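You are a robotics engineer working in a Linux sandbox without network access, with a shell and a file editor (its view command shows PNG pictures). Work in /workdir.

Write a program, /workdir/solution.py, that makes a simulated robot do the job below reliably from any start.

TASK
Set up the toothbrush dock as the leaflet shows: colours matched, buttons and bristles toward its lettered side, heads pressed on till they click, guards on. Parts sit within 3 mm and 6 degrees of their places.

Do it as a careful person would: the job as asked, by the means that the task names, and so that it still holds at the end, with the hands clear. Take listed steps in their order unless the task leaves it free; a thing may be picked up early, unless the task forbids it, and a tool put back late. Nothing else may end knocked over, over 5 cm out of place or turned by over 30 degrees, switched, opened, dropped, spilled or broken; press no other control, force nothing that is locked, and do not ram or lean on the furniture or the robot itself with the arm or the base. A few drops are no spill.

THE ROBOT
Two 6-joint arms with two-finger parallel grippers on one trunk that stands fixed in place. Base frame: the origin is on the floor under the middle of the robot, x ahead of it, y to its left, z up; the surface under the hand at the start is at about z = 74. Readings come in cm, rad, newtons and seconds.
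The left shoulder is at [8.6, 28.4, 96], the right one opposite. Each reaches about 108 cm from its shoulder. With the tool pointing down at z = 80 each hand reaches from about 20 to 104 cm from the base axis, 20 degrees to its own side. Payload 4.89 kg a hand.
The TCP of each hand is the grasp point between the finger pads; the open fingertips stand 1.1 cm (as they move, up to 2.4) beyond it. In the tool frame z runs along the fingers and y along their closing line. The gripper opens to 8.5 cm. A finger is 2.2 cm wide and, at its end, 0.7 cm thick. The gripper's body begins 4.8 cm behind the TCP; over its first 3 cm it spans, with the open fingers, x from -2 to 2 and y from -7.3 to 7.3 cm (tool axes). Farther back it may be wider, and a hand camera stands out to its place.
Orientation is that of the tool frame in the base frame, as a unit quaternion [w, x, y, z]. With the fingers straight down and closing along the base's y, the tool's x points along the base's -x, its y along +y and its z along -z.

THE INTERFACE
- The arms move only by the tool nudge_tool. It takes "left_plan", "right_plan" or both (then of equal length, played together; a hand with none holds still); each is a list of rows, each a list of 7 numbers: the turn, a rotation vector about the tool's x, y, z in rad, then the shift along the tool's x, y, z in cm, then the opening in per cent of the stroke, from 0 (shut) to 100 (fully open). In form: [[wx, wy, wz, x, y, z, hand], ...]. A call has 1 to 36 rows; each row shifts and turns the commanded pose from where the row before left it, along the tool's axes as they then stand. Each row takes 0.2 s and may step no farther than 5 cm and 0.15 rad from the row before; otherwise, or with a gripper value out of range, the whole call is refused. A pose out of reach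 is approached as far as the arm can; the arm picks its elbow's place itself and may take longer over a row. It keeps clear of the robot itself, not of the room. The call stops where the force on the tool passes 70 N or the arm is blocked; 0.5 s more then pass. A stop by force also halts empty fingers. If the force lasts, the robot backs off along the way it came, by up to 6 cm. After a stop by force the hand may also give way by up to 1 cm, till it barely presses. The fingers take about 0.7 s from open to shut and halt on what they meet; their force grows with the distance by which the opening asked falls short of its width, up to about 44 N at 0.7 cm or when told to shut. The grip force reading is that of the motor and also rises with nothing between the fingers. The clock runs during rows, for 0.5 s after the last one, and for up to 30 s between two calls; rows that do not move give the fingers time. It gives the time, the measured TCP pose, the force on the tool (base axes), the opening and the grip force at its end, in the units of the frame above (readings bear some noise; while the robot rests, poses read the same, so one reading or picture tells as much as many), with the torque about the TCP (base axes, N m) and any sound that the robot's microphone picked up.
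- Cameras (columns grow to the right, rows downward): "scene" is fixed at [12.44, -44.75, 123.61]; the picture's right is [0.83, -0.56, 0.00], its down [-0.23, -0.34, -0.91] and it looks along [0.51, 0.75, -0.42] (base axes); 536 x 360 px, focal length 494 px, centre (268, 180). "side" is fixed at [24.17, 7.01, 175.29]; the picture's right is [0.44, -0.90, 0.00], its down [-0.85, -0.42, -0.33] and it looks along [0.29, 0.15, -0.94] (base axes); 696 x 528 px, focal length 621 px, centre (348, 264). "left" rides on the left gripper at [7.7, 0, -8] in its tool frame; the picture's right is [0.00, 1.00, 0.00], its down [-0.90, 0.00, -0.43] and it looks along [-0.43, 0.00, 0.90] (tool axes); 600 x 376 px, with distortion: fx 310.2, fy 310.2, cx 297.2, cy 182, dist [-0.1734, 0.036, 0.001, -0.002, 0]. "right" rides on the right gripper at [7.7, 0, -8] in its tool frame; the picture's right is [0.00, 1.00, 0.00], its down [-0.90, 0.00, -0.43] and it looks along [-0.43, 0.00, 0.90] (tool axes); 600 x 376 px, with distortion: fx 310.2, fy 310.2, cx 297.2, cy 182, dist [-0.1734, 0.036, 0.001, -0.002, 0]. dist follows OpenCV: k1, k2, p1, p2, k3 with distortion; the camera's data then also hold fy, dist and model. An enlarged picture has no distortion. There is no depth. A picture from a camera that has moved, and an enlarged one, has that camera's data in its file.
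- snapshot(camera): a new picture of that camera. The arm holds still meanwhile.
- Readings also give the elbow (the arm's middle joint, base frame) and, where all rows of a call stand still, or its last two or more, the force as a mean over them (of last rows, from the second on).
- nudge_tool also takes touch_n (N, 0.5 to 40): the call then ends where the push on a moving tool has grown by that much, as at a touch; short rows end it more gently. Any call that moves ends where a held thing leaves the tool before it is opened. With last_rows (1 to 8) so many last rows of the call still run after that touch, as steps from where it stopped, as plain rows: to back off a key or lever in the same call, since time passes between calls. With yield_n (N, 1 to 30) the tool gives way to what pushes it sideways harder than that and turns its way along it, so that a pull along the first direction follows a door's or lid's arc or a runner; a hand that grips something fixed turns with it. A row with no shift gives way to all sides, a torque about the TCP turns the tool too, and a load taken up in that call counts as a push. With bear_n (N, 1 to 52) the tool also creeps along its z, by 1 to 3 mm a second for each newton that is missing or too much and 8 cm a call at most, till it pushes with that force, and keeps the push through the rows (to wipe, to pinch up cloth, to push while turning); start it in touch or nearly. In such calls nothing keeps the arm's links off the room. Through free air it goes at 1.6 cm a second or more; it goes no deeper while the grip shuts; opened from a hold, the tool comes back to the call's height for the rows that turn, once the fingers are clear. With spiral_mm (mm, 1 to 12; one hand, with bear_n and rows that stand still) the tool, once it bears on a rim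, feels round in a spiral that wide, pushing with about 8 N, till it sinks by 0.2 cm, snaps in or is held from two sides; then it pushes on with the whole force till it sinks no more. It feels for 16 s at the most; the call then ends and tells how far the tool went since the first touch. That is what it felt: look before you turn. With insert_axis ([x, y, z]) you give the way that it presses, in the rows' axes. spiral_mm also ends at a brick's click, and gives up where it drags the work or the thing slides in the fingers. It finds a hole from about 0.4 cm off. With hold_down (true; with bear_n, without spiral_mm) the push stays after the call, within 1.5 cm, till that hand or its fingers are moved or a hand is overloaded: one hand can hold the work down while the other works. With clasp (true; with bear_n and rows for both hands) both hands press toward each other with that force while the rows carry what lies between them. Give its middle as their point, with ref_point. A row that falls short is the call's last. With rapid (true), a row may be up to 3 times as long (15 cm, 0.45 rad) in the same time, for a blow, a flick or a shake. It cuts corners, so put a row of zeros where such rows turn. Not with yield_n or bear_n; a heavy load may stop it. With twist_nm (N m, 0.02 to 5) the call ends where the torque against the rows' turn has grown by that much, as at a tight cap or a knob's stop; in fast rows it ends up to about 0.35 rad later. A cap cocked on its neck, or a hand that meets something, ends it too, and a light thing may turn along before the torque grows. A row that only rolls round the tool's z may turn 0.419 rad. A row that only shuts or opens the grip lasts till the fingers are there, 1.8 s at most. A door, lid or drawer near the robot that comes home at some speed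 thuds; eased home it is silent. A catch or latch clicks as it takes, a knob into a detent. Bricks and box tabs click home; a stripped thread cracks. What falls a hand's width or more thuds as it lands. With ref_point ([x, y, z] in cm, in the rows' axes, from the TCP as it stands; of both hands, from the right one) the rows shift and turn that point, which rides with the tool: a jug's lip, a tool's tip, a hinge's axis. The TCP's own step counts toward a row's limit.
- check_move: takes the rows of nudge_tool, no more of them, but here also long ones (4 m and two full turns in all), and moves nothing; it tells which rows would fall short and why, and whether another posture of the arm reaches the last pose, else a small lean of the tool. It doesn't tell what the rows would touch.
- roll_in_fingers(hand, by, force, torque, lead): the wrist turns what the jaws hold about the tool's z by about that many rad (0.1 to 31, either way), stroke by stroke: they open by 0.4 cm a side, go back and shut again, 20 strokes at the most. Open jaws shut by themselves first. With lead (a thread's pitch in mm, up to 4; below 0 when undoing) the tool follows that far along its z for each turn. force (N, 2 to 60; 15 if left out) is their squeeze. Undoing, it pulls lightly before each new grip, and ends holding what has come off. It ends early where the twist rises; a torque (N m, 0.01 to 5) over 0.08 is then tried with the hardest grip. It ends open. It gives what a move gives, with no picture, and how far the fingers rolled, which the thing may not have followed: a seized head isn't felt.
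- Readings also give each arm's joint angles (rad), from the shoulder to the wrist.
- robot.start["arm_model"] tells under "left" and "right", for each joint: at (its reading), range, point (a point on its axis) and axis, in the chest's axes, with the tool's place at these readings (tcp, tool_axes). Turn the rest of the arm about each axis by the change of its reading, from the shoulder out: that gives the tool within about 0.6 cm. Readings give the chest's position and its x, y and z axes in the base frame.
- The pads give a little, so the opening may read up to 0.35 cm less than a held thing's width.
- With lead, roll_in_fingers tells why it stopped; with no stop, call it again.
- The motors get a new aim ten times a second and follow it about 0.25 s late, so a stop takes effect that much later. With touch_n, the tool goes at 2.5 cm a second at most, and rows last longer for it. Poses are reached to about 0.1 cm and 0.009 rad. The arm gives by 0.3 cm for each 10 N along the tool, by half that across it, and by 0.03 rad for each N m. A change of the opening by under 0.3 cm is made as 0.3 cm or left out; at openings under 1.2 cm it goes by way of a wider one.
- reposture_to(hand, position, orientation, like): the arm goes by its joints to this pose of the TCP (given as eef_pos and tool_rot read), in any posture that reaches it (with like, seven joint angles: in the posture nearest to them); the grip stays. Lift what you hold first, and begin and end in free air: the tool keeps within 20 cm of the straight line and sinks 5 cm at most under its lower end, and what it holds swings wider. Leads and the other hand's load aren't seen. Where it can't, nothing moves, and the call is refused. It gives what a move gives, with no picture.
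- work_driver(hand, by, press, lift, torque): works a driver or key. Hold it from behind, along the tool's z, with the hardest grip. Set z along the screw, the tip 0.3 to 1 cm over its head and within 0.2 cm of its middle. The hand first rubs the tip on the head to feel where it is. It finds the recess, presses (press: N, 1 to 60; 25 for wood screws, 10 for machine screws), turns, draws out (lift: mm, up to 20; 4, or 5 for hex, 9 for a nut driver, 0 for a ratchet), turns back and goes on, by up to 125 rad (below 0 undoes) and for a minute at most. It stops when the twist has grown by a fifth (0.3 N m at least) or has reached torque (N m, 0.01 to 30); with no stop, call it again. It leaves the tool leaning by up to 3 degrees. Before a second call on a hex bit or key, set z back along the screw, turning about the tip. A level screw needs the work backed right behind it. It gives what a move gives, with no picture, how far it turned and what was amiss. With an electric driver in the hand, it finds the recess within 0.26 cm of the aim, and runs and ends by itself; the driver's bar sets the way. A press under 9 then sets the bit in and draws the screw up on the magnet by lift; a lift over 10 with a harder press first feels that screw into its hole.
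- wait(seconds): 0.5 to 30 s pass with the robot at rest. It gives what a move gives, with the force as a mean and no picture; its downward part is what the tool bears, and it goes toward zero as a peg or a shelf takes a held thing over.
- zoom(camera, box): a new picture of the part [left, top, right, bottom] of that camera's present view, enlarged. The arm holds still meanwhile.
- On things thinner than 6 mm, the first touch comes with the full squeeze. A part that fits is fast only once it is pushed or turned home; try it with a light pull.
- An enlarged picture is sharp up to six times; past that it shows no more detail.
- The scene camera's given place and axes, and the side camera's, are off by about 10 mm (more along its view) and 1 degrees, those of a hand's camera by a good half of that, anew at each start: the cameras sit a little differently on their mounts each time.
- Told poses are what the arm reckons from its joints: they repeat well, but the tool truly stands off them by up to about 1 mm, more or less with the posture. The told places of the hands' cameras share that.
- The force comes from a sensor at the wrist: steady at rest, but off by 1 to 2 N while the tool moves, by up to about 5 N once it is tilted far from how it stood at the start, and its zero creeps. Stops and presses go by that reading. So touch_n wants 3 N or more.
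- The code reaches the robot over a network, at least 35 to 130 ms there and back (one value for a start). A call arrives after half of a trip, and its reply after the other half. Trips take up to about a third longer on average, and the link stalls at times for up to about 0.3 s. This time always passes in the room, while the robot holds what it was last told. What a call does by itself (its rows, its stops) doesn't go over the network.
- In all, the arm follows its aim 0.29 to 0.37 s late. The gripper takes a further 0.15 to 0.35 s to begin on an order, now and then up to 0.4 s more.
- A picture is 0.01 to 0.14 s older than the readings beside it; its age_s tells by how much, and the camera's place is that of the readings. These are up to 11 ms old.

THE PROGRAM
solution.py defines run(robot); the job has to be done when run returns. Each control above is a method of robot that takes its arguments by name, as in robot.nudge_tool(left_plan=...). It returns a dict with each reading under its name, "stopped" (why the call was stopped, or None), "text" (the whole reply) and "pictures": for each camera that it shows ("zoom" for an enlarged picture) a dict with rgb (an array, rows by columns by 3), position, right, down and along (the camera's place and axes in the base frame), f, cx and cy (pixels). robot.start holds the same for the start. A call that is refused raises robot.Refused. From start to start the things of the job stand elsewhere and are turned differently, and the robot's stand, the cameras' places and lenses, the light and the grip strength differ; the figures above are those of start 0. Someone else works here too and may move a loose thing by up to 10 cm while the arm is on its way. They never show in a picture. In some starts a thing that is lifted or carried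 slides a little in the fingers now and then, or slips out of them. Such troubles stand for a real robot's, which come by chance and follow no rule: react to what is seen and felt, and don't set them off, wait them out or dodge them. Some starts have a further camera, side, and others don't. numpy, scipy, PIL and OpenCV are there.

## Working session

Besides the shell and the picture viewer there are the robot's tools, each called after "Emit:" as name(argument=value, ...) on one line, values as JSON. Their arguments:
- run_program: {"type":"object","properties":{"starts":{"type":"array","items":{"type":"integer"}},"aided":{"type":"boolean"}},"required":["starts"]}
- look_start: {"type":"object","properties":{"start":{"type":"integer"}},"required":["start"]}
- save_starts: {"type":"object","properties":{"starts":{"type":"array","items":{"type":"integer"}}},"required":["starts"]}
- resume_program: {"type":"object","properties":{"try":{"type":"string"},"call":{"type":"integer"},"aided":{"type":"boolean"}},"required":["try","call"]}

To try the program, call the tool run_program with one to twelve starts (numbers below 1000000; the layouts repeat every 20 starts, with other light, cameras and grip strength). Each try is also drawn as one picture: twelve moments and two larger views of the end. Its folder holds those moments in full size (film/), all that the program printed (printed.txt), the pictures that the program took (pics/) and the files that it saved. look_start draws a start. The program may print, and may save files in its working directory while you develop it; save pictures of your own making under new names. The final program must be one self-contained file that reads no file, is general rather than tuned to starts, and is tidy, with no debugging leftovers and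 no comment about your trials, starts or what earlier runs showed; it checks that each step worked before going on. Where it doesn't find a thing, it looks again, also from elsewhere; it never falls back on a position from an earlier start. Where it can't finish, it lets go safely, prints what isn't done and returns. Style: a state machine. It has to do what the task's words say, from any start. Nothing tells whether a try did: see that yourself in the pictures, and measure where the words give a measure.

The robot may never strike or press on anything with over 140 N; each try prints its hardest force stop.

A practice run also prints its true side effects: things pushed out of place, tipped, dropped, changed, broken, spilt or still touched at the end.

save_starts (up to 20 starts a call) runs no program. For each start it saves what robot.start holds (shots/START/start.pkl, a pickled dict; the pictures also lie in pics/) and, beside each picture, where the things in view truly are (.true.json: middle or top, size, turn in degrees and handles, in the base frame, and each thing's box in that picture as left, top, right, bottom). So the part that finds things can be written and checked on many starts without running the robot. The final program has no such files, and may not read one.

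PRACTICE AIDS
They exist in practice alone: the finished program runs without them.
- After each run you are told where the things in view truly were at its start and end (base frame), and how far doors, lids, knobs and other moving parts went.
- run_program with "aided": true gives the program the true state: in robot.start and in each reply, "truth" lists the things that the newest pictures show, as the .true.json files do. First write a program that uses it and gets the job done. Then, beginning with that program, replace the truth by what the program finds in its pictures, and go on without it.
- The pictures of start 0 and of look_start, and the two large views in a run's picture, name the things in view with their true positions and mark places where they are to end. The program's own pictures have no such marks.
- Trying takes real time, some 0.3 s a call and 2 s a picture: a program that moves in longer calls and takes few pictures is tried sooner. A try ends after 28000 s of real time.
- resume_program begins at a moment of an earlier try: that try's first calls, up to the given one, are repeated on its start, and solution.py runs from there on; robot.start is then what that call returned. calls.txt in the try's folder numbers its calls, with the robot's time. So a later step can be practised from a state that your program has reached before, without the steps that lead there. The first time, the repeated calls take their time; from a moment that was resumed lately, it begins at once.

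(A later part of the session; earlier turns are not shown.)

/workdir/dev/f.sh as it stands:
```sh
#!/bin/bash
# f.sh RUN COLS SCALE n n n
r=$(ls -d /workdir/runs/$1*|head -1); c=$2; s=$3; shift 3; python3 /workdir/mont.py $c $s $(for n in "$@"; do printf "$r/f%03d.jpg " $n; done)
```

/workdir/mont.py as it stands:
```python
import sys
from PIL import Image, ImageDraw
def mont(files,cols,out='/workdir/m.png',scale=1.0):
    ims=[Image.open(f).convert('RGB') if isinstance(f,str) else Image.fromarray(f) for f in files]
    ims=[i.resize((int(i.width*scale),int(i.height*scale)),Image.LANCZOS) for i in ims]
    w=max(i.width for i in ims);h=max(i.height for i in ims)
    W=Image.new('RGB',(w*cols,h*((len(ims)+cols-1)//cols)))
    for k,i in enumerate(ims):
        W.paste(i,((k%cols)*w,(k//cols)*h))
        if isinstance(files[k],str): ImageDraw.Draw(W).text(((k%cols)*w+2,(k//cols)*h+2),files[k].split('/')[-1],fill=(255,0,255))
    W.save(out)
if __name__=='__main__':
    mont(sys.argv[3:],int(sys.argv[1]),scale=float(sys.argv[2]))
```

Emit:
run_program(starts=[0], aided=true)

```text
start 0: the program ran to its end; ended at 1216 s after 569 calls; force stops 0; side effects: none; picture: runs/014_start0/film.png
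truly, at the start (base frame, cm): toothbrush dock middle [53.1, 22.4, 75.8], turned -3.0 degrees; blue toothbrush handle middle [59.2, 48.6, 82.7], turned -96.0 degrees; blue marker ring middle [46.8, 53.5, 75.0], turned -128.0 degrees; bristle guard middle [60.2, -3.5, 75.7], turned -143.0 degrees; green toothbrush handle middle [60.3, 59.7, 82.7], turned -96.0 degrees; green marker ring middle [56.0, 53.3, 75.0], turned -102.0 degrees; bristle guard middle [51.9, 2.4, 75.7], turned 1.0 degrees; orange toothbrush handle middle [58.6, 43.0, 82.7], turned -96.0 degrees; orange marker ring middle [58.4, 71.8, 74.4], turned -109.0 degrees; bristle guard middle [55.1, -5.6, 75.7], turned -169.0 degrees; purple toothbrush handle middle [59.8, 54.1, 82.7], turned -96.0 degrees; purple marker ring middle [51.5, 52.8, 75.0], turned 138.0 degrees; bristle guard middle [60.1, 2.9, 75.7], turned -58.0 degrees; brush head middle [64.5, 3.7, 78.4], turned -89.0 degrees; brush head middle [64.7, -1.7, 78.4], turned -89.0 degrees; brush head middle [64.8, -7.1, 78.4], turned -89.0 degrees
truly, at the end (base frame, cm): toothbrush dock middle [53.1, 22.4, 75.8], turned -3.0 degrees; blue toothbrush handle middle [44.0, 22.9, 83.3], turned -4.0 degrees; blue marker ring middle [44.0, 22.8, 89.1], turned -132.0 degrees; bristle guard middle [56.0, 21.9, 96.2], turned 177.0 degrees; green toothbrush handle middle [50.1, 22.6, 83.3], turned -3.0 degrees; green marker ring middle [50.1, 22.6, 89.1], turned -106.0 degrees; bristle guard middle [50.1, 22.2, 96.2], turned -2.0 degrees; orange toothbrush handle middle [56.1, 22.3, 83.3], turned -4.0 degrees; orange marker ring middle [56.1, 22.3, 89.1], turned -171.0 degrees; bristle guard middle [62.1, 21.6, 96.1], turned 175.0 degrees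; purple toothbrush handle middle [62.1, 21.9, 83.3], turned -4.0 degrees; purple marker ring middle [62.1, 22.0, 89.1], turned 104.0 degrees; bristle guard middle [44.0, 22.5, 96.1], turned -3.0 degrees; brush head middle [56.1, 22.1, 93.3], turned -3.0 degrees; brush head middle [62.1, 21.7, 93.3], turned -5.0 degrees; brush head middle [50.1, 22.4, 93.3], turned -3.0 degrees
e
   guard cost 4.5 gap 3.7 tool [52.4   2.39 77.81] y-179.5 t5.0 rel [0.36 0.   3.29]
[524 t1125 cpu134] approach
   #111 approach guard [51.76  2.46 74.56] y91.0 t0.0 d[ 0.01  0.07 -0.  ] e0.86 c0.98 ev67 | T[ 0.14 -0.06 -0.03] y-89 t0
[529 t1140 cpu134] pick
   gap 2.08 held [ 0.43  0.   -3.38] y-90.0 t5.0
[535 t1149 cpu134] carry
   to green [49.93 22.18 94.98] y86.9 t0.0 cost 0.5
[536 t1154 cpu134] insert
   #112 held guard [49.89 22.22 99.17] y86.9 t0.3 d[-0.   -0.01 -0.02] e0.74 c0.66 ev32 | T[ 0.11 -0.01  0.06] y-93 t0
       in tool [ 0.42  0.01 -3.4 ] y-90.0 t5.2
   #113 measure_seat head [49.97 22.56 89.48] y-92.0 t0.0 d[0.01 0.   0.  ] e0.50 c1.00 ev24 | T[0.13 0.04 0.04] y-93 t0
   #114 held guard [49.97 22.21 99.2 ] y87.9 t0.3 d[-0.   -0.01 -0.01] e0.74 c0.68 ev33 | T[ 0.13 -0.02  0.03] y-92 t0
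       in tool [ 0.42  0.01 -3.4 ] y-89.9 t5.3
   #115 measure_seat head [49.98 22.55 89.48] y-92.2 t0.0 d[ 0.02 -0.01 -0.  ] e0.55 c0.99 ev26 | T[0.12 0.06 0.04] y-93 t0
   seated tool [50.7  22.15 98.32]
   stop stopped in row 23 (left hand): the force on the tool changed by as much as  [50.8, 22.2, 98.3] [-1.3, 1.4, 1.2]
[540 t1161 cpu135] release
[543 t1166 cpu135] check
   #116 recognise guard [50.01 22.21 95.02] y87.3 t0.0 d[0.07 0.03 0.04] e0.74 c0.81 ev110 | T[ 0.09 -0.01  0.01] y-92 t0
[547 t1170 cpu138] take_stock
[547 t1170 cpu138] choose
   guard cost 4.8 gap 3.7 tool [60.27  2.33 77.86] y121.8 t5.0 rel [ 0.36 -0.    3.29]
[547 t1170 cpu139] approach
   #117 approach guard [59.94  2.85 74.61] y31.8 t0.0 d[ 0.01 -0.03  0.  ] e0.88 c0.76 ev60 | T[ 0.16  0.05 -0.08] y-148 t0
[552 t1182 cpu139] pick
   gap 2.04 held [ 0.36  0.   -3.31] y-90.0 t5.0
[558 t1192 cpu139] carry
   to blue [43.94 22.51 94.98] y86.9 t0.0 cost 0.5
[559 t1197 cpu139] insert
   #118 held guard [43.89 22.5  99.19] y86.9 t0.3 d[-0.02 -0.01 -0.03] e0.77 c0.72 ev30 | T[ 0.11 -0.    0.03] y-93 t0
       in tool [ 0.37  0.01 -3.34] y-89.9 t5.3
   #119 measure_seat head [43.93 22.83 89.48] y-92.2 t0.0 d[-0.03 -0.06 -0.  ] e0.48 c0.99 ev24 | T[ 6.17 -0.22  0.04] y-93 t0
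   seated tool [44.59 22.43 98.27]
   stop stopped in row 23 (left hand): the force on the tool changed by as much as  [44.62, 22.54, 98.23] [-1.4, 1.4, 1.2]
[561 t1203 cpu140] release
[564 t1207 cpu140] check
   #120 recognise guard [43.9  22.48 95.02] y87.3 t0.0 d[-0.04 -0.04  0.04] e0.76 c0.85 ev117 | T[ 0.1   0.02 -0.1 ] y-93 t0
[568 t1212 cpu143] take_stock
[568 t1212 cpu143] review
[568 t1212 cpu143] finish
```

```bash
cd /workdir && cp -r src src_v1 && grep -v "cpu.*\] \(take_stock\|choose\|approach\|pick\|carry\|release\|check\)\|in tool\|seated\|   to \|^   gap" runs/014_start0/printed.txt | cut -c1-150 | sed 's/stopped in row.*much as//' | awk 'NR<=12 || NR>50' | cut -c1-140 | head -130
```

```text
[0 t0 cpu0] start
[1 t2 cpu0] survey
[18 t25 cpu1] find_dock
[18 t25 cpu8] calibrate
    [ 0.68  0.34  0.13 -0.   -0.    0.  ] [52.93 22.37 77.58] y-93.2 t0.0
   #1 recognise blue handle [59.06 48.48 74.57] y174.3 t0.0 d[-0.04  0.23  0.29] e0.79 c0.82 ev246 | T[0.2  0.12 0.  ] y-186 t0
   #2 recognise green handle [60.2  59.6  74.58] y174.6 t0.0 d[ 0.11 -0.15  0.3 ] e0.76 c0.96 ev254 | T[ 0.16  0.1  -0.01] y-186 t0
   #3 recognise orange handle [58.52 42.93 74.57] y175.4 t0.0 d[-0.07 -0.07  0.29] e0.74 c0.89 ev236 | T[0.14 0.07 0.  ] y-186 t0
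   #4 recognise purple handle [59.66 54.05 74.57] y174.0 t0.0 d[0.06 0.55 0.29] e0.78 c0.86 ev249 | T[0.21 0.05 0.  ] y-186 t0
   purple handle cost 1.6 gap 4.2 tool [59.66 54.05 86.27] y129.0 t0.0 rel [ 0.  -0.  11.7]
   #5 approach purple handle [59.66 54.08 74.57] y174.0 t0.0 d[0.   0.03 0.  ] e0.70 c0.76 ev82 | T[0.2  0.02 0.  ] y-186 t0
[61 t153 cpu22] insert
   #34 recognise blue ring [46.74 53.47 74.53] y0.0 t0.2 d[-0.01 -0.03  0.25] e0.83 c0.86 ev135 | T[0.06 0.03 0.08] y-218 t0
   #35 recognise green ring [55.84 53.24 74.56] y-0.0 t0.3 d[-0.16 -0.    0.28] e0.76 c1.00 ev129 | T[0.16 0.05 0.04] y-192 t0
   #36 recognise orange ring [58.26 71.72 73.95] y-0.0 t1.0 d[ 0.02  0.22 -0.33] e0.75 c1.00 ev121 | T[0.13 0.08 0.06] y-199 t0
   #37 recognise purple ring [51.35 52.67 74.54] y-0.0 t0.9 d[-0.14 -0.08  0.26] e0.79 c0.98 ev133 | T[0.14 0.13 0.07] y48 t0
   purple ring cost 0.4 gap 3.5 tool [51.36 52.67 77.09] y-150.0 t0.0 rel [ 0.01 -0.    2.56]
   #38 approach purple ring [51.38 52.71 74.54] y-0.0 t0.9 d[0.02 0.04 0.  ] e0.87 c0.96 ev72 | T[0.12 0.09 0.07] y48 t0
[186 t468 cpu57] insert
   #39 held purple ring [61.9  21.77 92.8 ] y-33.3 t0.4 d[-0.01 -0.   -0.02] e0.83 c0.78 ev47 | T[0.09 0.03 0.11] y14 t1
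   #40 measure_seat purple handle [61.98 21.85 75.18] y-93.2 t0.0 d[ 0.06 -0.02  0.  ] e0.82 c0.82 ev57 | T[ 0.12  0.1  -0.01] y-94 t0
   #41 held purple ring [61.97 21.86 92.89] y-33.3 t0.2 d[-0.01  0.   -0.02] e0.81 c0.76 ev45 | T[0.13 0.04 0.12] y14 t1
   #42 measure_seat purple handle [61.95 21.85 75.18] y-93.2 t0.0 d[ 0.03 -0.02  0.  ] e0.84 c0.82 ev58 | T[ 0.15  0.1  -0.01] y-94 t0
   stop   [62.0, 21.93, 91.27] [-0.1, 0.7, 0.3]
   #43 recognise purple ring [61.99 21.88 88.61] y-0.0 t0.7 d[ 0.07  0.   -0.07] e0.87 c0.99 ev86 | T[0.11 0.03 0.1 ] y14 t0
   orange ring cost 0.6 gap 3.5 tool [58.27 71.72 76.5 ] y-120.0 t0.0 rel [0.01 0.   2.55]
   #44 approach orange ring [58.27 71.73 73.95] y-0.0 t1.0 d[ 0.01  0.01 -0.  ] e0.83 c0.97 ev68 | T[0.13 0.07 0.06] y-199 t0
[209 t516 cpu64] insert
   #45 held orange ring [55.9  22.15 92.77] y-63.5 t0.2 d[-0.01  0.   -0.01] e0.83 c0.51 ev41 | T[0.1  0.05 0.03] y-262 t1
   #46 measure_seat orange handle [56.   22.22 75.18] y-93.2 t0.0 d[0.07 0.01 0.  ] e0.77 c0.42 ev38 | T[ 0.1   0.13 -0.01] y-94 t0
   #47 held orange ring [55.98 22.25 92.89] y-63.0 t0.2 d[-0.01  0.   -0.02] e0.83 c0.51 ev41 | T[0.12 0.05 0.01] y-262 t1
   #48 measure_seat orange handle [56.03 22.23 75.18] y-93.2 t0.0 d[0.1  0.03 0.  ] e0.77 c0.42 ev39 | T[ 0.07  0.12 -0.01] y-94 t0
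   stop   [56.07, 22.27, 91.26] [-0.6, 0.8, 0.4]
   #49 recognise orange ring [56.01 22.24 88.64] y-0.0 t0.4 d[ 0.08  0.04 -0.04] e0.86 c0.62 ev78 | T[0.09 0.06 0.07] y-261 t0
   blue ring cost 0.7 gap 3.5 tool [46.74 53.47 77.09] y-180.0 t0.0 rel [-0.   -0.    2.57]
   #50 approach blue ring [46.75 53.46 74.53] y0.0 t0.2 d[ 0.01 -0.01  0.  ] e0.88 c0.79 ev67 | T[0.05 0.04 0.08] y-218 t0
[232 t559 cpu69] insert
   #51 held blue ring [44.01 22.89 92.82] y-3.1 t0.2 d[-0.    0.   -0.01] e0.81 c0.47 ev39 | T[0.09 0.01 0.08] y-221 t0
   #52 measure_seat blue handle [43.92 22.83 75.18] y-93.2 t0.0 d[-0.02 -0.05  0.  ] e0.83 c0.89 ev61 | T[ 0.08  0.12 -0.01] y-94 t0
   #53 held blue ring [43.95 22.87 92.9 ] y-3.5 t0.1 d[ 0.    0.   -0.01] e0.79 c0.48 ev38 | T[0.05 0.03 0.11] y-221 t0
   #54 measure_seat blue handle [43.96 22.83 75.18] y-93.2 t0.0 d[ 0.01 -0.04  0.  ] e0.82 c0.89 ev60 | T[ 0.04  0.12 -0.01] y-94 t0
   stop   [43.93, 22.83, 91.16] [-0.4, 0.8, 1.2]
   #55 recognise blue ring [43.86 22.82 88.68] y0.0 t0.6 d[-0.08 -0.06  0.  ] e0.77 c0.96 ev111 | T[ 0.14 -0.01  0.02] y-221 t0
   green ring cost 2.0 gap 3.5 tool [55.34 53.25 77.12] y180.0 t0.0 rel [-0.5  -0.    2.56]
   #56 approach green ring [55.85 53.25 74.56] y-0.0 t0.3 d[0.02 0.01 0.  ] e0.89 c1.00 ev74 | T[0.15 0.05 0.04] y-192 t0
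[255 t600 cpu73] insert
   #57 held green ring [49.96 22.56 93.02] y-3.1 t0.2 d[-0.02 -0.   -0.02] e0.85 c0.59 ev45 | T[0.04 0.04 0.08] y-195 t0
   #58 measure_seat green handle [50.01 22.52 75.18] y-93.2 t0.0 d[ 0.08 -0.02  0.  ] e0.83 c0.91 ev62 | T[ 0.09  0.13 -0.01] y-93 t0
   #59 recognise green ring [49.95 22.52 88.63] y0.0 t0.6 d[ 0.01 -0.02 -0.05] e0.84 c0.96 ev85 | T[0.15 0.08 0.08] y-196 t0
   #60 recognise head [64.62  3.69 74.57] y-178.8 t0.0 d[-0.28  0.19  0.29] e0.52 c0.98 ev229 | T[0.08 0.01 0.05] y-179 t0
   #61 recognise head [ 64.93 -12.53  74.57] y-178.7 t0.0 d[-0.22 -0.03  0.29] e0.60 c0.97 ev254 | T[0.07 5.43 0.04] y-179 t0
   #62 recognise head [64.72 -1.7  74.59] y-178.9 t0.0 d[-0.43  0.3   0.32] e0.53 c0.98 ev227 | T[0.18 0.   0.02] y-179 t0
   #63 recognise head [64.84 -7.14 74.58] y-179.0 t0.0 d[-0.31  0.11  0.3 ] e0.58 c0.98 ev244 | T[0.16 0.04 0.03] y-179 t0
   head cost 0.7 gap 3.1 tool [64.72 -1.7  82.39] y-178.9 t0.0 rel [-0.   0.   7.8]
   #64 approach head [64.74 -1.72 74.59] y-178.6 t0.0 d[ 0.02 -0.02  0.  ] e0.81 c0.96 ev121 | T[0.16 0.02 0.02] y-179 t0
[293 t691 cpu79] insert
   #65 SLID head [62.01 22.   93.45] y-91.0 t1.7 d[ 0.02  0.19 -0.62] e0.71 c0.89 ev99 | T[ 0.09 -0.12  0.37] y-93 t1
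   #66 measure_seat purple handle [61.93 21.85 75.18] y-93.2 t0.0 d[ 0.02 -0.02 -0.  ] e0.68 c0.85 ev15 | T[ 0.17  0.1  -0.01] y-94 t0
   #67 held head [61.96 21.93 93.68] y-93.5 t0.3 d[0.01 0.01 0.01] e0.72 c0.92 ev103 | T[ 0.04 -0.1   0.34] y-95 t1
   #68 measure_seat purple handle [61.96 21.88 75.18] y-93.2 t0.0 d[ 0.04  0.01 -0.  ] e0.72 c0.83 ev16 | T[ 0.14  0.07 -0.01] y-94 t0
   stop   [62.04, 21.49, 98.91] [-0.6, 0.6, 0.5]
[297 t699 cpu81] press
   heard snap [62.0, 21.46, 97.65] [-1.4, 1.9, 19.4]
   #69 recognise head [61.99 21.84 89.48] y-96.6 t0.0 d[ 0.07 -0.04 -0.  ] e0.52 c0.91 ev182 | T[0.11 0.09 0.04] y-95 t0
   head cost 0.5 gap 3.1 tool [64.62  3.69 82.37] y-178.8 t0.0 rel [ 0.  -0.   7.8]
   #70 approach head [64.63  3.67 74.57] y-178.4 t0.0 d[ 0.   -0.01  0.  ] e0.81 c0.96 ev123 | T[0.08 0.03 0.05] y-179 t0
[328 t753 cpu83] insert
   #71 held head [55.76 22.23 93.74] y-93.7 t0.3 d[ 0.02 -0.02 -0.01] e0.69 c0.87 ev91 | T[0.14 0.08 0.07] y-93 t0
   #72 measure_seat orange handle [55.96 22.22 75.18] y-93.2 t0.0 d[0.03 0.01 0.  ] e0.71 c0.41 ev12 | T[ 0.14  0.13 -0.01] y-94 t0
   #73 held head [56.05 22.28 93.61] y-92.8 t0.1 d[ 0.01 -0.02 -0.01] e0.70 c0.88 ev95 | T[0.05 0.02 0.11] y-93 t0
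   #74 measure_seat orange handle [56.   22.22 75.18] y-93.2 t0.0 d[ 0.07  0.02 -0.  ] e0.71 c0.40 ev11 | T[ 0.1   0.13 -0.01] y-94 t0
   #75 held head [55.96 22.17 93.72] y-93.2 t0.1 d[ 0.01 -0.02 -0.01] e0.71 c0.87 ev96 | T[0.14 0.04 0.09] y-93 t0
   #76 measure_seat orange handle [55.97 22.26 75.18] y-93.2 t0.0 d[ 0.04  0.05 -0.  ] e0.76 c0.43 ev12 | T[ 0.13  0.09 -0.01] y-94 t0
   #77 held head [55.96 22.17 93.72] y-93.2 t0.1 d[ 0.01 -0.02 -0.01] e0.71 c0.88 ev96 | T[0.13 0.04 0.09] y-93 t0
   #78 measure_seat orange handle [55.98 22.3  75.18] y-93.2 t0.0 d[0.06 0.1  0.  ] e0.75 c0.51 ev11 | T[ 0.12  0.04 -0.01] y-94 t0
   stop   [56.04, 22.32, 98.48] [-0.4, 0.4, -1.6]
[337 t767 cpu88] press
   heard snap [56.06, 22.3, 97.32] [-1.1, -0.3, 19.3]
   #79 recognise head [55.97 22.22 89.42] y-93.8 t0.0 d[ 0.04  0.01 -0.06] e0.69 c0.96 ev219 | T[0.13 0.09 0.09] y-93 t1
   head cost 0.8 gap 3.1 tool [64.84 -7.14 82.38] y-179.0 t0.0 rel [0.  0.  7.8]
   #80 approach head [64.85 -7.12 74.58] y-178.5 t0.0 d[0.01 0.02 0.  ] e0.82 c0.96 ev123 | T[0.15 0.02 0.03] y-179 t0
[367 t821 cpu90] insert
   #81 held head [49.79 22.59 93.82] y-93.2 t0.1 d[-0.01 -0.02 -0.01] e0.70 c0.83 ev91 | T[ 0.11  0.01 -0.  ] y-93 t0
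   #82 measure_seat green handle [49.98 22.57 75.18] y-93.2 t0.0 d[ 0.04  0.02 -0.  ] e0.64 c0.72 ev12 | T[ 0.12  0.08 -0.01] y-93 t0
   #83 held head [50.03 22.55 93.72] y-93.2 t0.1 d[-0.01 -0.02 -0.01] e0.70 c0.83 ev90 | T[ 0.07  0.05 -0.01] y-93 t0
   #84 measure_seat green handle [49.99 22.52 75.18] y-93.2 t0.0 d[ 0.05 -0.02 -0.  ] e0.67 c0.76 ev14 | T[ 0.11  0.13 -0.01] y-93 t0
   stop   [50.17, 22.61, 97.98] [-0.5, 0.5, -0.1]
[371 t829 cpu92] press
   heard snap [50.19, 22.64, 97.36] [-2.4, 1.0, 21.4]
   #85 recognise head [49.95 22.53 89.47] y-93.7 t0.0 d[ 0.02 -0.02 -0.01] e0.63 c0.93 ev202 | T[0.15 0.09 0.05] y-93 t0
   head cost 0.6 gap 3.1 tool [ 64.93 -12.53  82.37] y-178.7 t0.0 rel [-0.   0.   7.8]
   #86 approach head [ 64.97 -12.51  74.57] y-178.2 t0.0 d[0.03 0.02 0.  ] e0.83 c0.97 ev124 | T[-2.66 34.21 14.94] y-95 t0
[399 t881 cpu94] insert
   #87 held head [43.81 22.86 93.74] y-92.9 t0.2 d[ 0.01  0.   -0.01] e0.68 c0.81 ev86 | T[ 6.3  -0.24 -4.22] y-93 t0
   #88 measure_seat blue handle [43.91 22.84 75.18] y-93.2 t0.0 d[-0.04 -0.03  0.  ] e0.77 c0.86 ev17 | T[ 0.09  0.11 -0.01] y-94 t0
   #89 held head [43.9  22.82 93.61] y-93.4 t0.3 d[ 0.  0. -0.] e0.67 c0.81 ev84 | T[ 6.2  -0.22 -4.1 ] y-93 t0
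   #90 measure_seat blue handle [43.91 22.87 75.18] y-93.2 t0.0 d[-0.04 -0.01 -0.  ] e0.79 c0.82 ev16 | T[ 0.09  0.08 -0.01] y-94 t0
   stop   [44.04, 22.8, 98.41] [-0.8, 1.3, -0.9]
[403 t889 cpu96] press
   heard snap [44.07, 22.79, 97.29] [-0.9, 0.4, 17.5]
   #91 recognise head [43.88 22.84 89.51] y-92.9 t0.0 d[-0.07 -0.03  0.03] e0.61 c0.94 ev201 | T[ 6.22 -0.23  0.01] y-93 t0
   #92 recognise guard [55.   -5.61 74.6 ] y101.4 t0.0 d[-0.    0.14  0.32] e0.80 c0.85 ev128 | T[ 0.1   0.01 -0.07] y-259 t0
   #93 recognise guard [51.72  2.43 74.63] y90.7 t0.0 d[-0.03  0.18  0.35] e0.75 c0.80 ev112 | T[ 0.18 -0.03 -0.11] y-89 t0
   #94 recognise guard [60.07 -3.55 74.58] y127.4 t0.0 d[0.07 0.2  0.3 ] e0.81 c0.71 ev116 | T[ 0.13  0.05 -0.06] y-233 t0
   #95 recognise guard [59.91  2.89 74.63] y31.9 t0.0 d[0.16 0.14 0.35] e0.76 c0.73 ev106 | T[ 0.19  0.01 -0.1 ] y-148 t0
   guard cost 2.2 gap 3.7 tool [54.51 -5.71 77.9 ] y-168.6 t0.0 rel [-0.5 -0.   3.3]
   #96 approach guard [55.   -5.59 74.6 ] y101.4 t0.0 d[ 0.01  0.02 -0.  ] e0.93 c0.80 ev67 | T[ 0.1  -0.01 -0.07] y-259 t0
[449 t979 cpu109] insert
   #97 held guard [61.76 21.45 99.31] y87.0 t0.2 d[-0.04  0.01 -0.03] e0.73 c0.71 ev23 | T[0.14 0.05 0.01] y87 t0
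   #98 measure_seat head [61.97 21.87 89.48] y-95.6 t0.0 d[ 0.05 -0.01 -0.  ] e0.71 c0.98 ev54 | T[0.13 0.05 0.04] y-95 t0
   #99 held guard [61.97 21.54 99.28] y84.5 t0.1 d[-0.01  0.01 -0.01] e0.76 c0.79 ev26 | T[ 0.13  0.06 -0.05] y85 t0
   #100 measure_seat head [61.97 21.89 89.48] y-95.5 t0.0 d[ 0.05  0.01 -0.  ] e0.69 c0.98 ev61 | T[0.13 0.03 0.04] y-95 t0
   stop   [61.46, 21.58, 98.39] [-0.6, 1.4, 1.0]
   #101 recognise guard [61.97 21.52 94.99] y84.2 t0.0 d[0.08 0.03 0.01] e0.76 c0.93 ev127 | T[0.13 0.08 0.04] y85 t0
   guard cost 3.0 gap 3.4 tool [60.07 -3.55 77.88] y127.4 t0.0 rel [-0.   0.   3.3]
   #102 approach guard [60.09 -3.56 74.58] y127.1 t0.0 d[ 0.02 -0.01  0.  ] e0.89 c0.82 ev65 | T[ 0.11  0.06 -0.06] y-233 t0
pick: the fingers did not close on the guard
[470 t1020 cpu116] recover
[470 t1020 cpu116] survey
[487 t1043 cpu116] find_dock
[487 t1043 cpu119] measure_dock
   #103 measure_dock dock [52.95 22.4  77.58] y-93.1 t0.0 d[-0.05  0.15  0.  ] e0.94 c1.00 ev565 | T[0.15 0.   0.02] y-93 t0
   #104 recognise guard [51.75  2.39 74.56] y90.5 t0.0 d[0.25 0.14 0.26] e0.76 c0.82 ev114 | T[ 0.15  0.01 -0.03] y-89 t0
   #105 recognise guard [ 57.5  -11.61  74.55] y118.3 t0.0 d[0.   0.39 0.25] e0.79 c0.91 ev127 | T[ 0.1   0.01 -0.03] y-241 t0
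   #106 recognise guard [59.93  2.88 74.61] y31.8 t0.0 d[0.43 0.13 0.31] e0.80 c0.85 ev132 | T[ 0.17  0.02 -0.08] y-148 t0
   guard cost 2.1 gap 3.7 tool [ 57.5  -11.61  77.85] y-151.7 t0.0 rel [ 0.  -0.   3.3]
   #107 approach guard [ 57.5  -11.58  74.55] y118.7 t0.0 d[-0.01  0.03  0.  ] e0.91 c0.78 ev66 | T[ 0.1  -0.02 -0.03] y-241 t0
[515 t1110 cpu128] insert
   #108 held guard [55.92 21.89 99.24] y86.9 t0.3 d[ 0.03 -0.   -0.  ] e0.67 c0.74 ev21 | T[0.09 0.01 0.09] y87 t0
   #109 measure_seat head [55.97 22.29 89.48] y-93.9 t0.0 d[ 0.02  0.05 -0.  ] e0.67 c0.98 ev50 | T[0.13 0.03 0.04] y-93 t0
```

View /workdir/runs/014_start0/film.png

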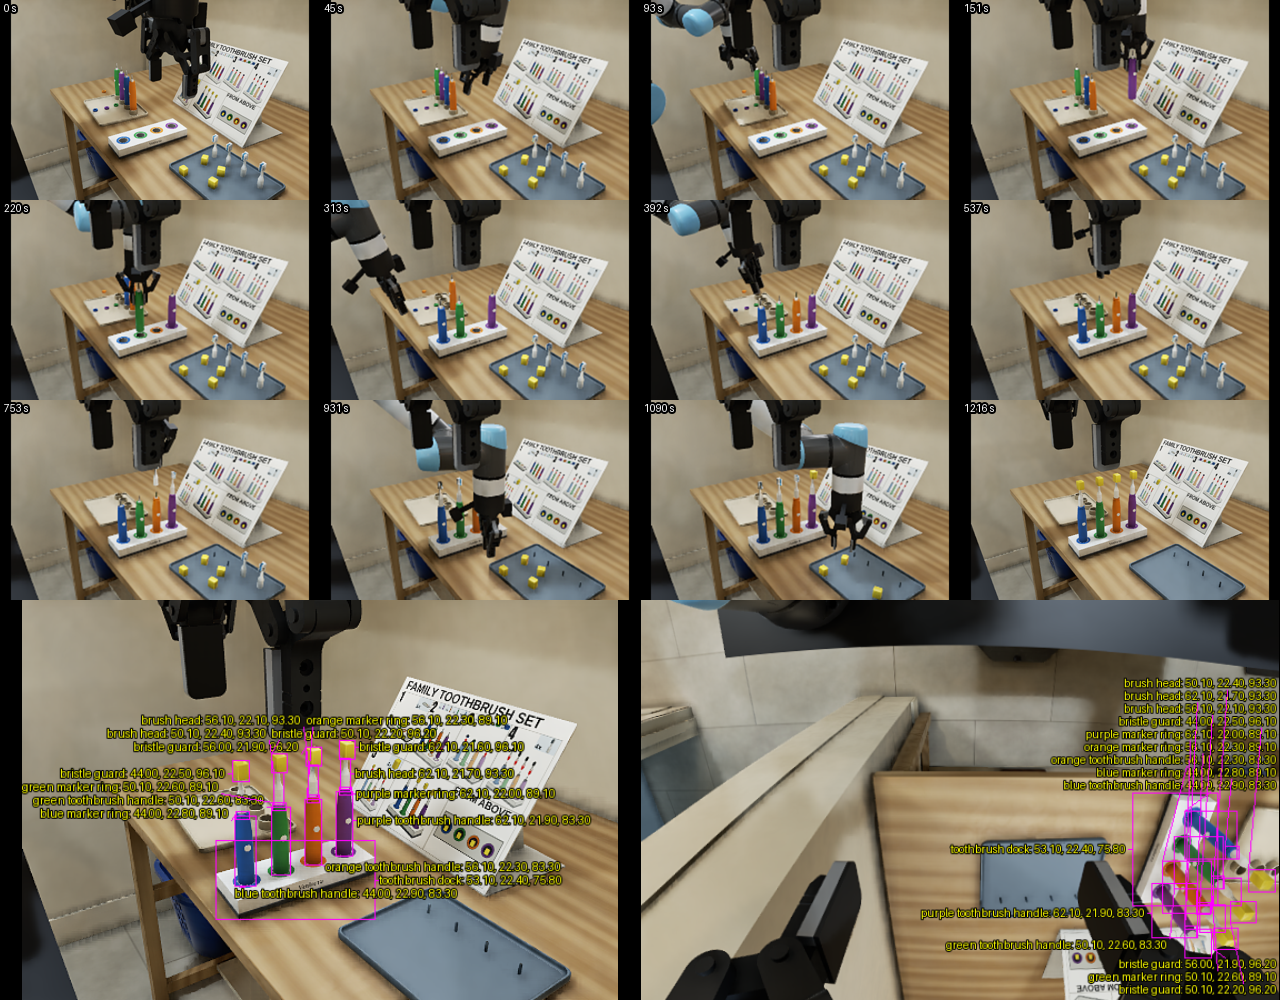

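```bash
cd /workdir && sed -n 14,75p runs/014_start0/printed.txt | grep "#\|stop\|seated\|gap 2" | cut -c1-140 | sed 's/stopped in row.*much as//'; grep -A1 "#6[57] " runs/014_start0/printed.txt | grep "in tool"; grep -B8 "#65 " runs/014_start0/printed.txt | grep gap; dev/f.sh 014 3 1 6 7 45 46 65 66 71 72 97 98 113 119
```

```text
   #5 approach purple handle [59.66 54.08 74.57] y174.0 t0.0 d[0.   0.03 0.  ] e0.70 c0.76 ev82 | T[0.2  0.02 0.  ] y-186 t0
   gap 2.68 held [ -0.11  -0.01 -11.68] y45.0 t0.2
   #6 held purple handle [61.89 21.86 79.42] y-93.5 t0.4 d[ 0.01 -0.02 -0.02] e0.66 c0.64 ev49 | T[0.15 0.07 0.06] y-93 t0
   #7 measure_seat dock [52.97 22.47 77.58] y-93.8 t0.0 d[ 0.04  0.1  -0.  ] e0.96 c1.00 ev145 | T[ 0.13 -0.07  0.02] y-93 t0
   seated tool [61.93 21.84 86.87]
   stop   [61.86, 21.8, 86.86] [-0.3, 0.4, 1.1]
   #8 recognise purple handle [61.92 21.83 75.16] y-101.9 t0.0 d[ 0.   -0.06 -0.01] e0.74 c0.97 ev214 | T[0.18 0.14 0.01] y-94 t0
   #9 recognise purple handle [61.93 21.83 75.16] y-92.2 t0.0 d[ 0.01 -0.04 -0.02] e0.75 c0.90 ev328 | T[0.17 0.12 0.01] y-94 t0
   #10 approach green handle [60.23 59.64 74.58] y174.5 t0.0 d[0.03 0.04 0.  ] e0.71 c0.77 ev86 | T[ 0.13  0.06 -0.01] y-186 t0
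   gap 2.68 held [ -0.04   0.   -11.71] y29.7 t0.0
   #11 held green handle [49.87 22.51 79.34] y-93.1 t0.1 d[-0.01 -0.01 -0.  ] e0.66 c0.65 ev49 | T[0.12 0.14 0.03] y-93 t0
   #12 measure_seat dock [52.95 22.37 77.58] y-93.2 t0.0 d[ 0.02 -0.   -0.  ] e0.95 c1.00 ev362 | T[0.15 0.03 0.02] y-93 t0
   #13 held green handle [49.86 22.5  79.37] y-93.0 t0.1 d[-0.01 -0.01 -0.  ] e0.66 c0.66 ev49 | T[0.12 0.14 0.01] y-93 t0
   #14 measure_seat dock [52.94 22.37 77.58] y-93.2 t0.0 d[ 0.01 -0.   -0.  ] e0.95 c1.00 ev362 | T[0.16 0.03 0.02] y-93 t0
   #15 held green handle [49.98 22.52 79.44] y-93.1 t0.1 d[-0.01 -0.01 -0.  ] e0.67 c0.66 ev50 | T[0.1  0.12 0.04] y-93 t0
   #16 measure_seat dock [52.92 22.35 77.58] y-93.2 t0.0 d[-0.02 -0.02 -0.  ] e0.95 c1.00 ev361 | T[0.18 0.05 0.02] y-93 t0
   seated tool [49.91 22.5  86.89]
   stop   [50.08, 22.48, 86.88] [0.1, 0.9, -0.6]
   #17 recognise green handle [49.94 22.52 75.18] y-96.0 t0.0 d[ 0.   -0.03  0.  ] e0.72 c0.97 ev220 | T[ 0.16  0.14 -0.01] y-93 t0
   #18 recognise green handle [49.99 22.51 75.15] y-93.8 t0.0 d[ 0.05 -0.04 -0.02] e0.70 c0.94 ev327 | T[0.11 0.15 0.02] y-93 t0
   #19 approach blue handle [59.1  48.49 74.57] y174.4 t0.0 d[0.04 0.01 0.  ] e0.77 c0.67 ev88 | T[0.16 0.11 0.  ] y-186 t0
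   gap 2.68 held [  0.95  -0.01 -11.72] y45.4 t5.0
   #20 held blue handle [43.89 22.98 79.49] y-93.4 t0.3 d[-0.01 -0.01 -0.01] e0.66 c0.60 ev43 | T[0.14 0.05 0.08] y-94 t0
   #21 measure_seat dock [52.94 22.36 77.58] y-93.2 t0.0 d[ 0.01 -0.01 -0.  ] e0.95 c1.00 ev247 | T[0.16 0.04 0.02] y-93 t0
   #22 held blue handle [43.88 22.85 79.32] y-93.5 t0.2 d[-0.01 -0.02 -0.01] e0.66 c0.60 ev44 | T[0.14 0.08 0.05] y-94 t0
   #23 measure_seat dock [52.89 22.37 77.58] y-93.2 t0.0 d[-0.04 -0.01 -0.  ] e0.95 c1.00 ev239 | T[0.21 0.03 0.02] y-93 t0
   seated tool [43.87 22.83 86.95]
   stop   [43.86, 22.8, 86.95] [0.0, 0.5, 0.3]
   #24 recognise blue handle [43.86 22.82 75.18] y32.0 t0.0 d[-0.02 -0.01  0.  ] e0.75 c0.91 ev214 | T[ 0.07  0.08 -0.01] y-94 t0
   #25 recognise blue handle [43.87 22.81 75.18] y-25.9 t0.0 d[ 0.01 -0.02  0.  ] e0.76 c0.91 ev321 | T[ 0.05  0.09 -0.01] y-94 t0
       in tool [-0.    0.02 -8.51] y1.9 t1.9
       in tool [-0.01  0.03 -8.51] y1.7 t1.9
   head cost 0.7 gap 3.1 tool [64.72 -1.7  82.39] y-178.9 t0.0 rel [-0.   0.   7.8]
   gap 1.2 held [ 0.07 -0.   -7.9 ] y0.0 t0.2
```

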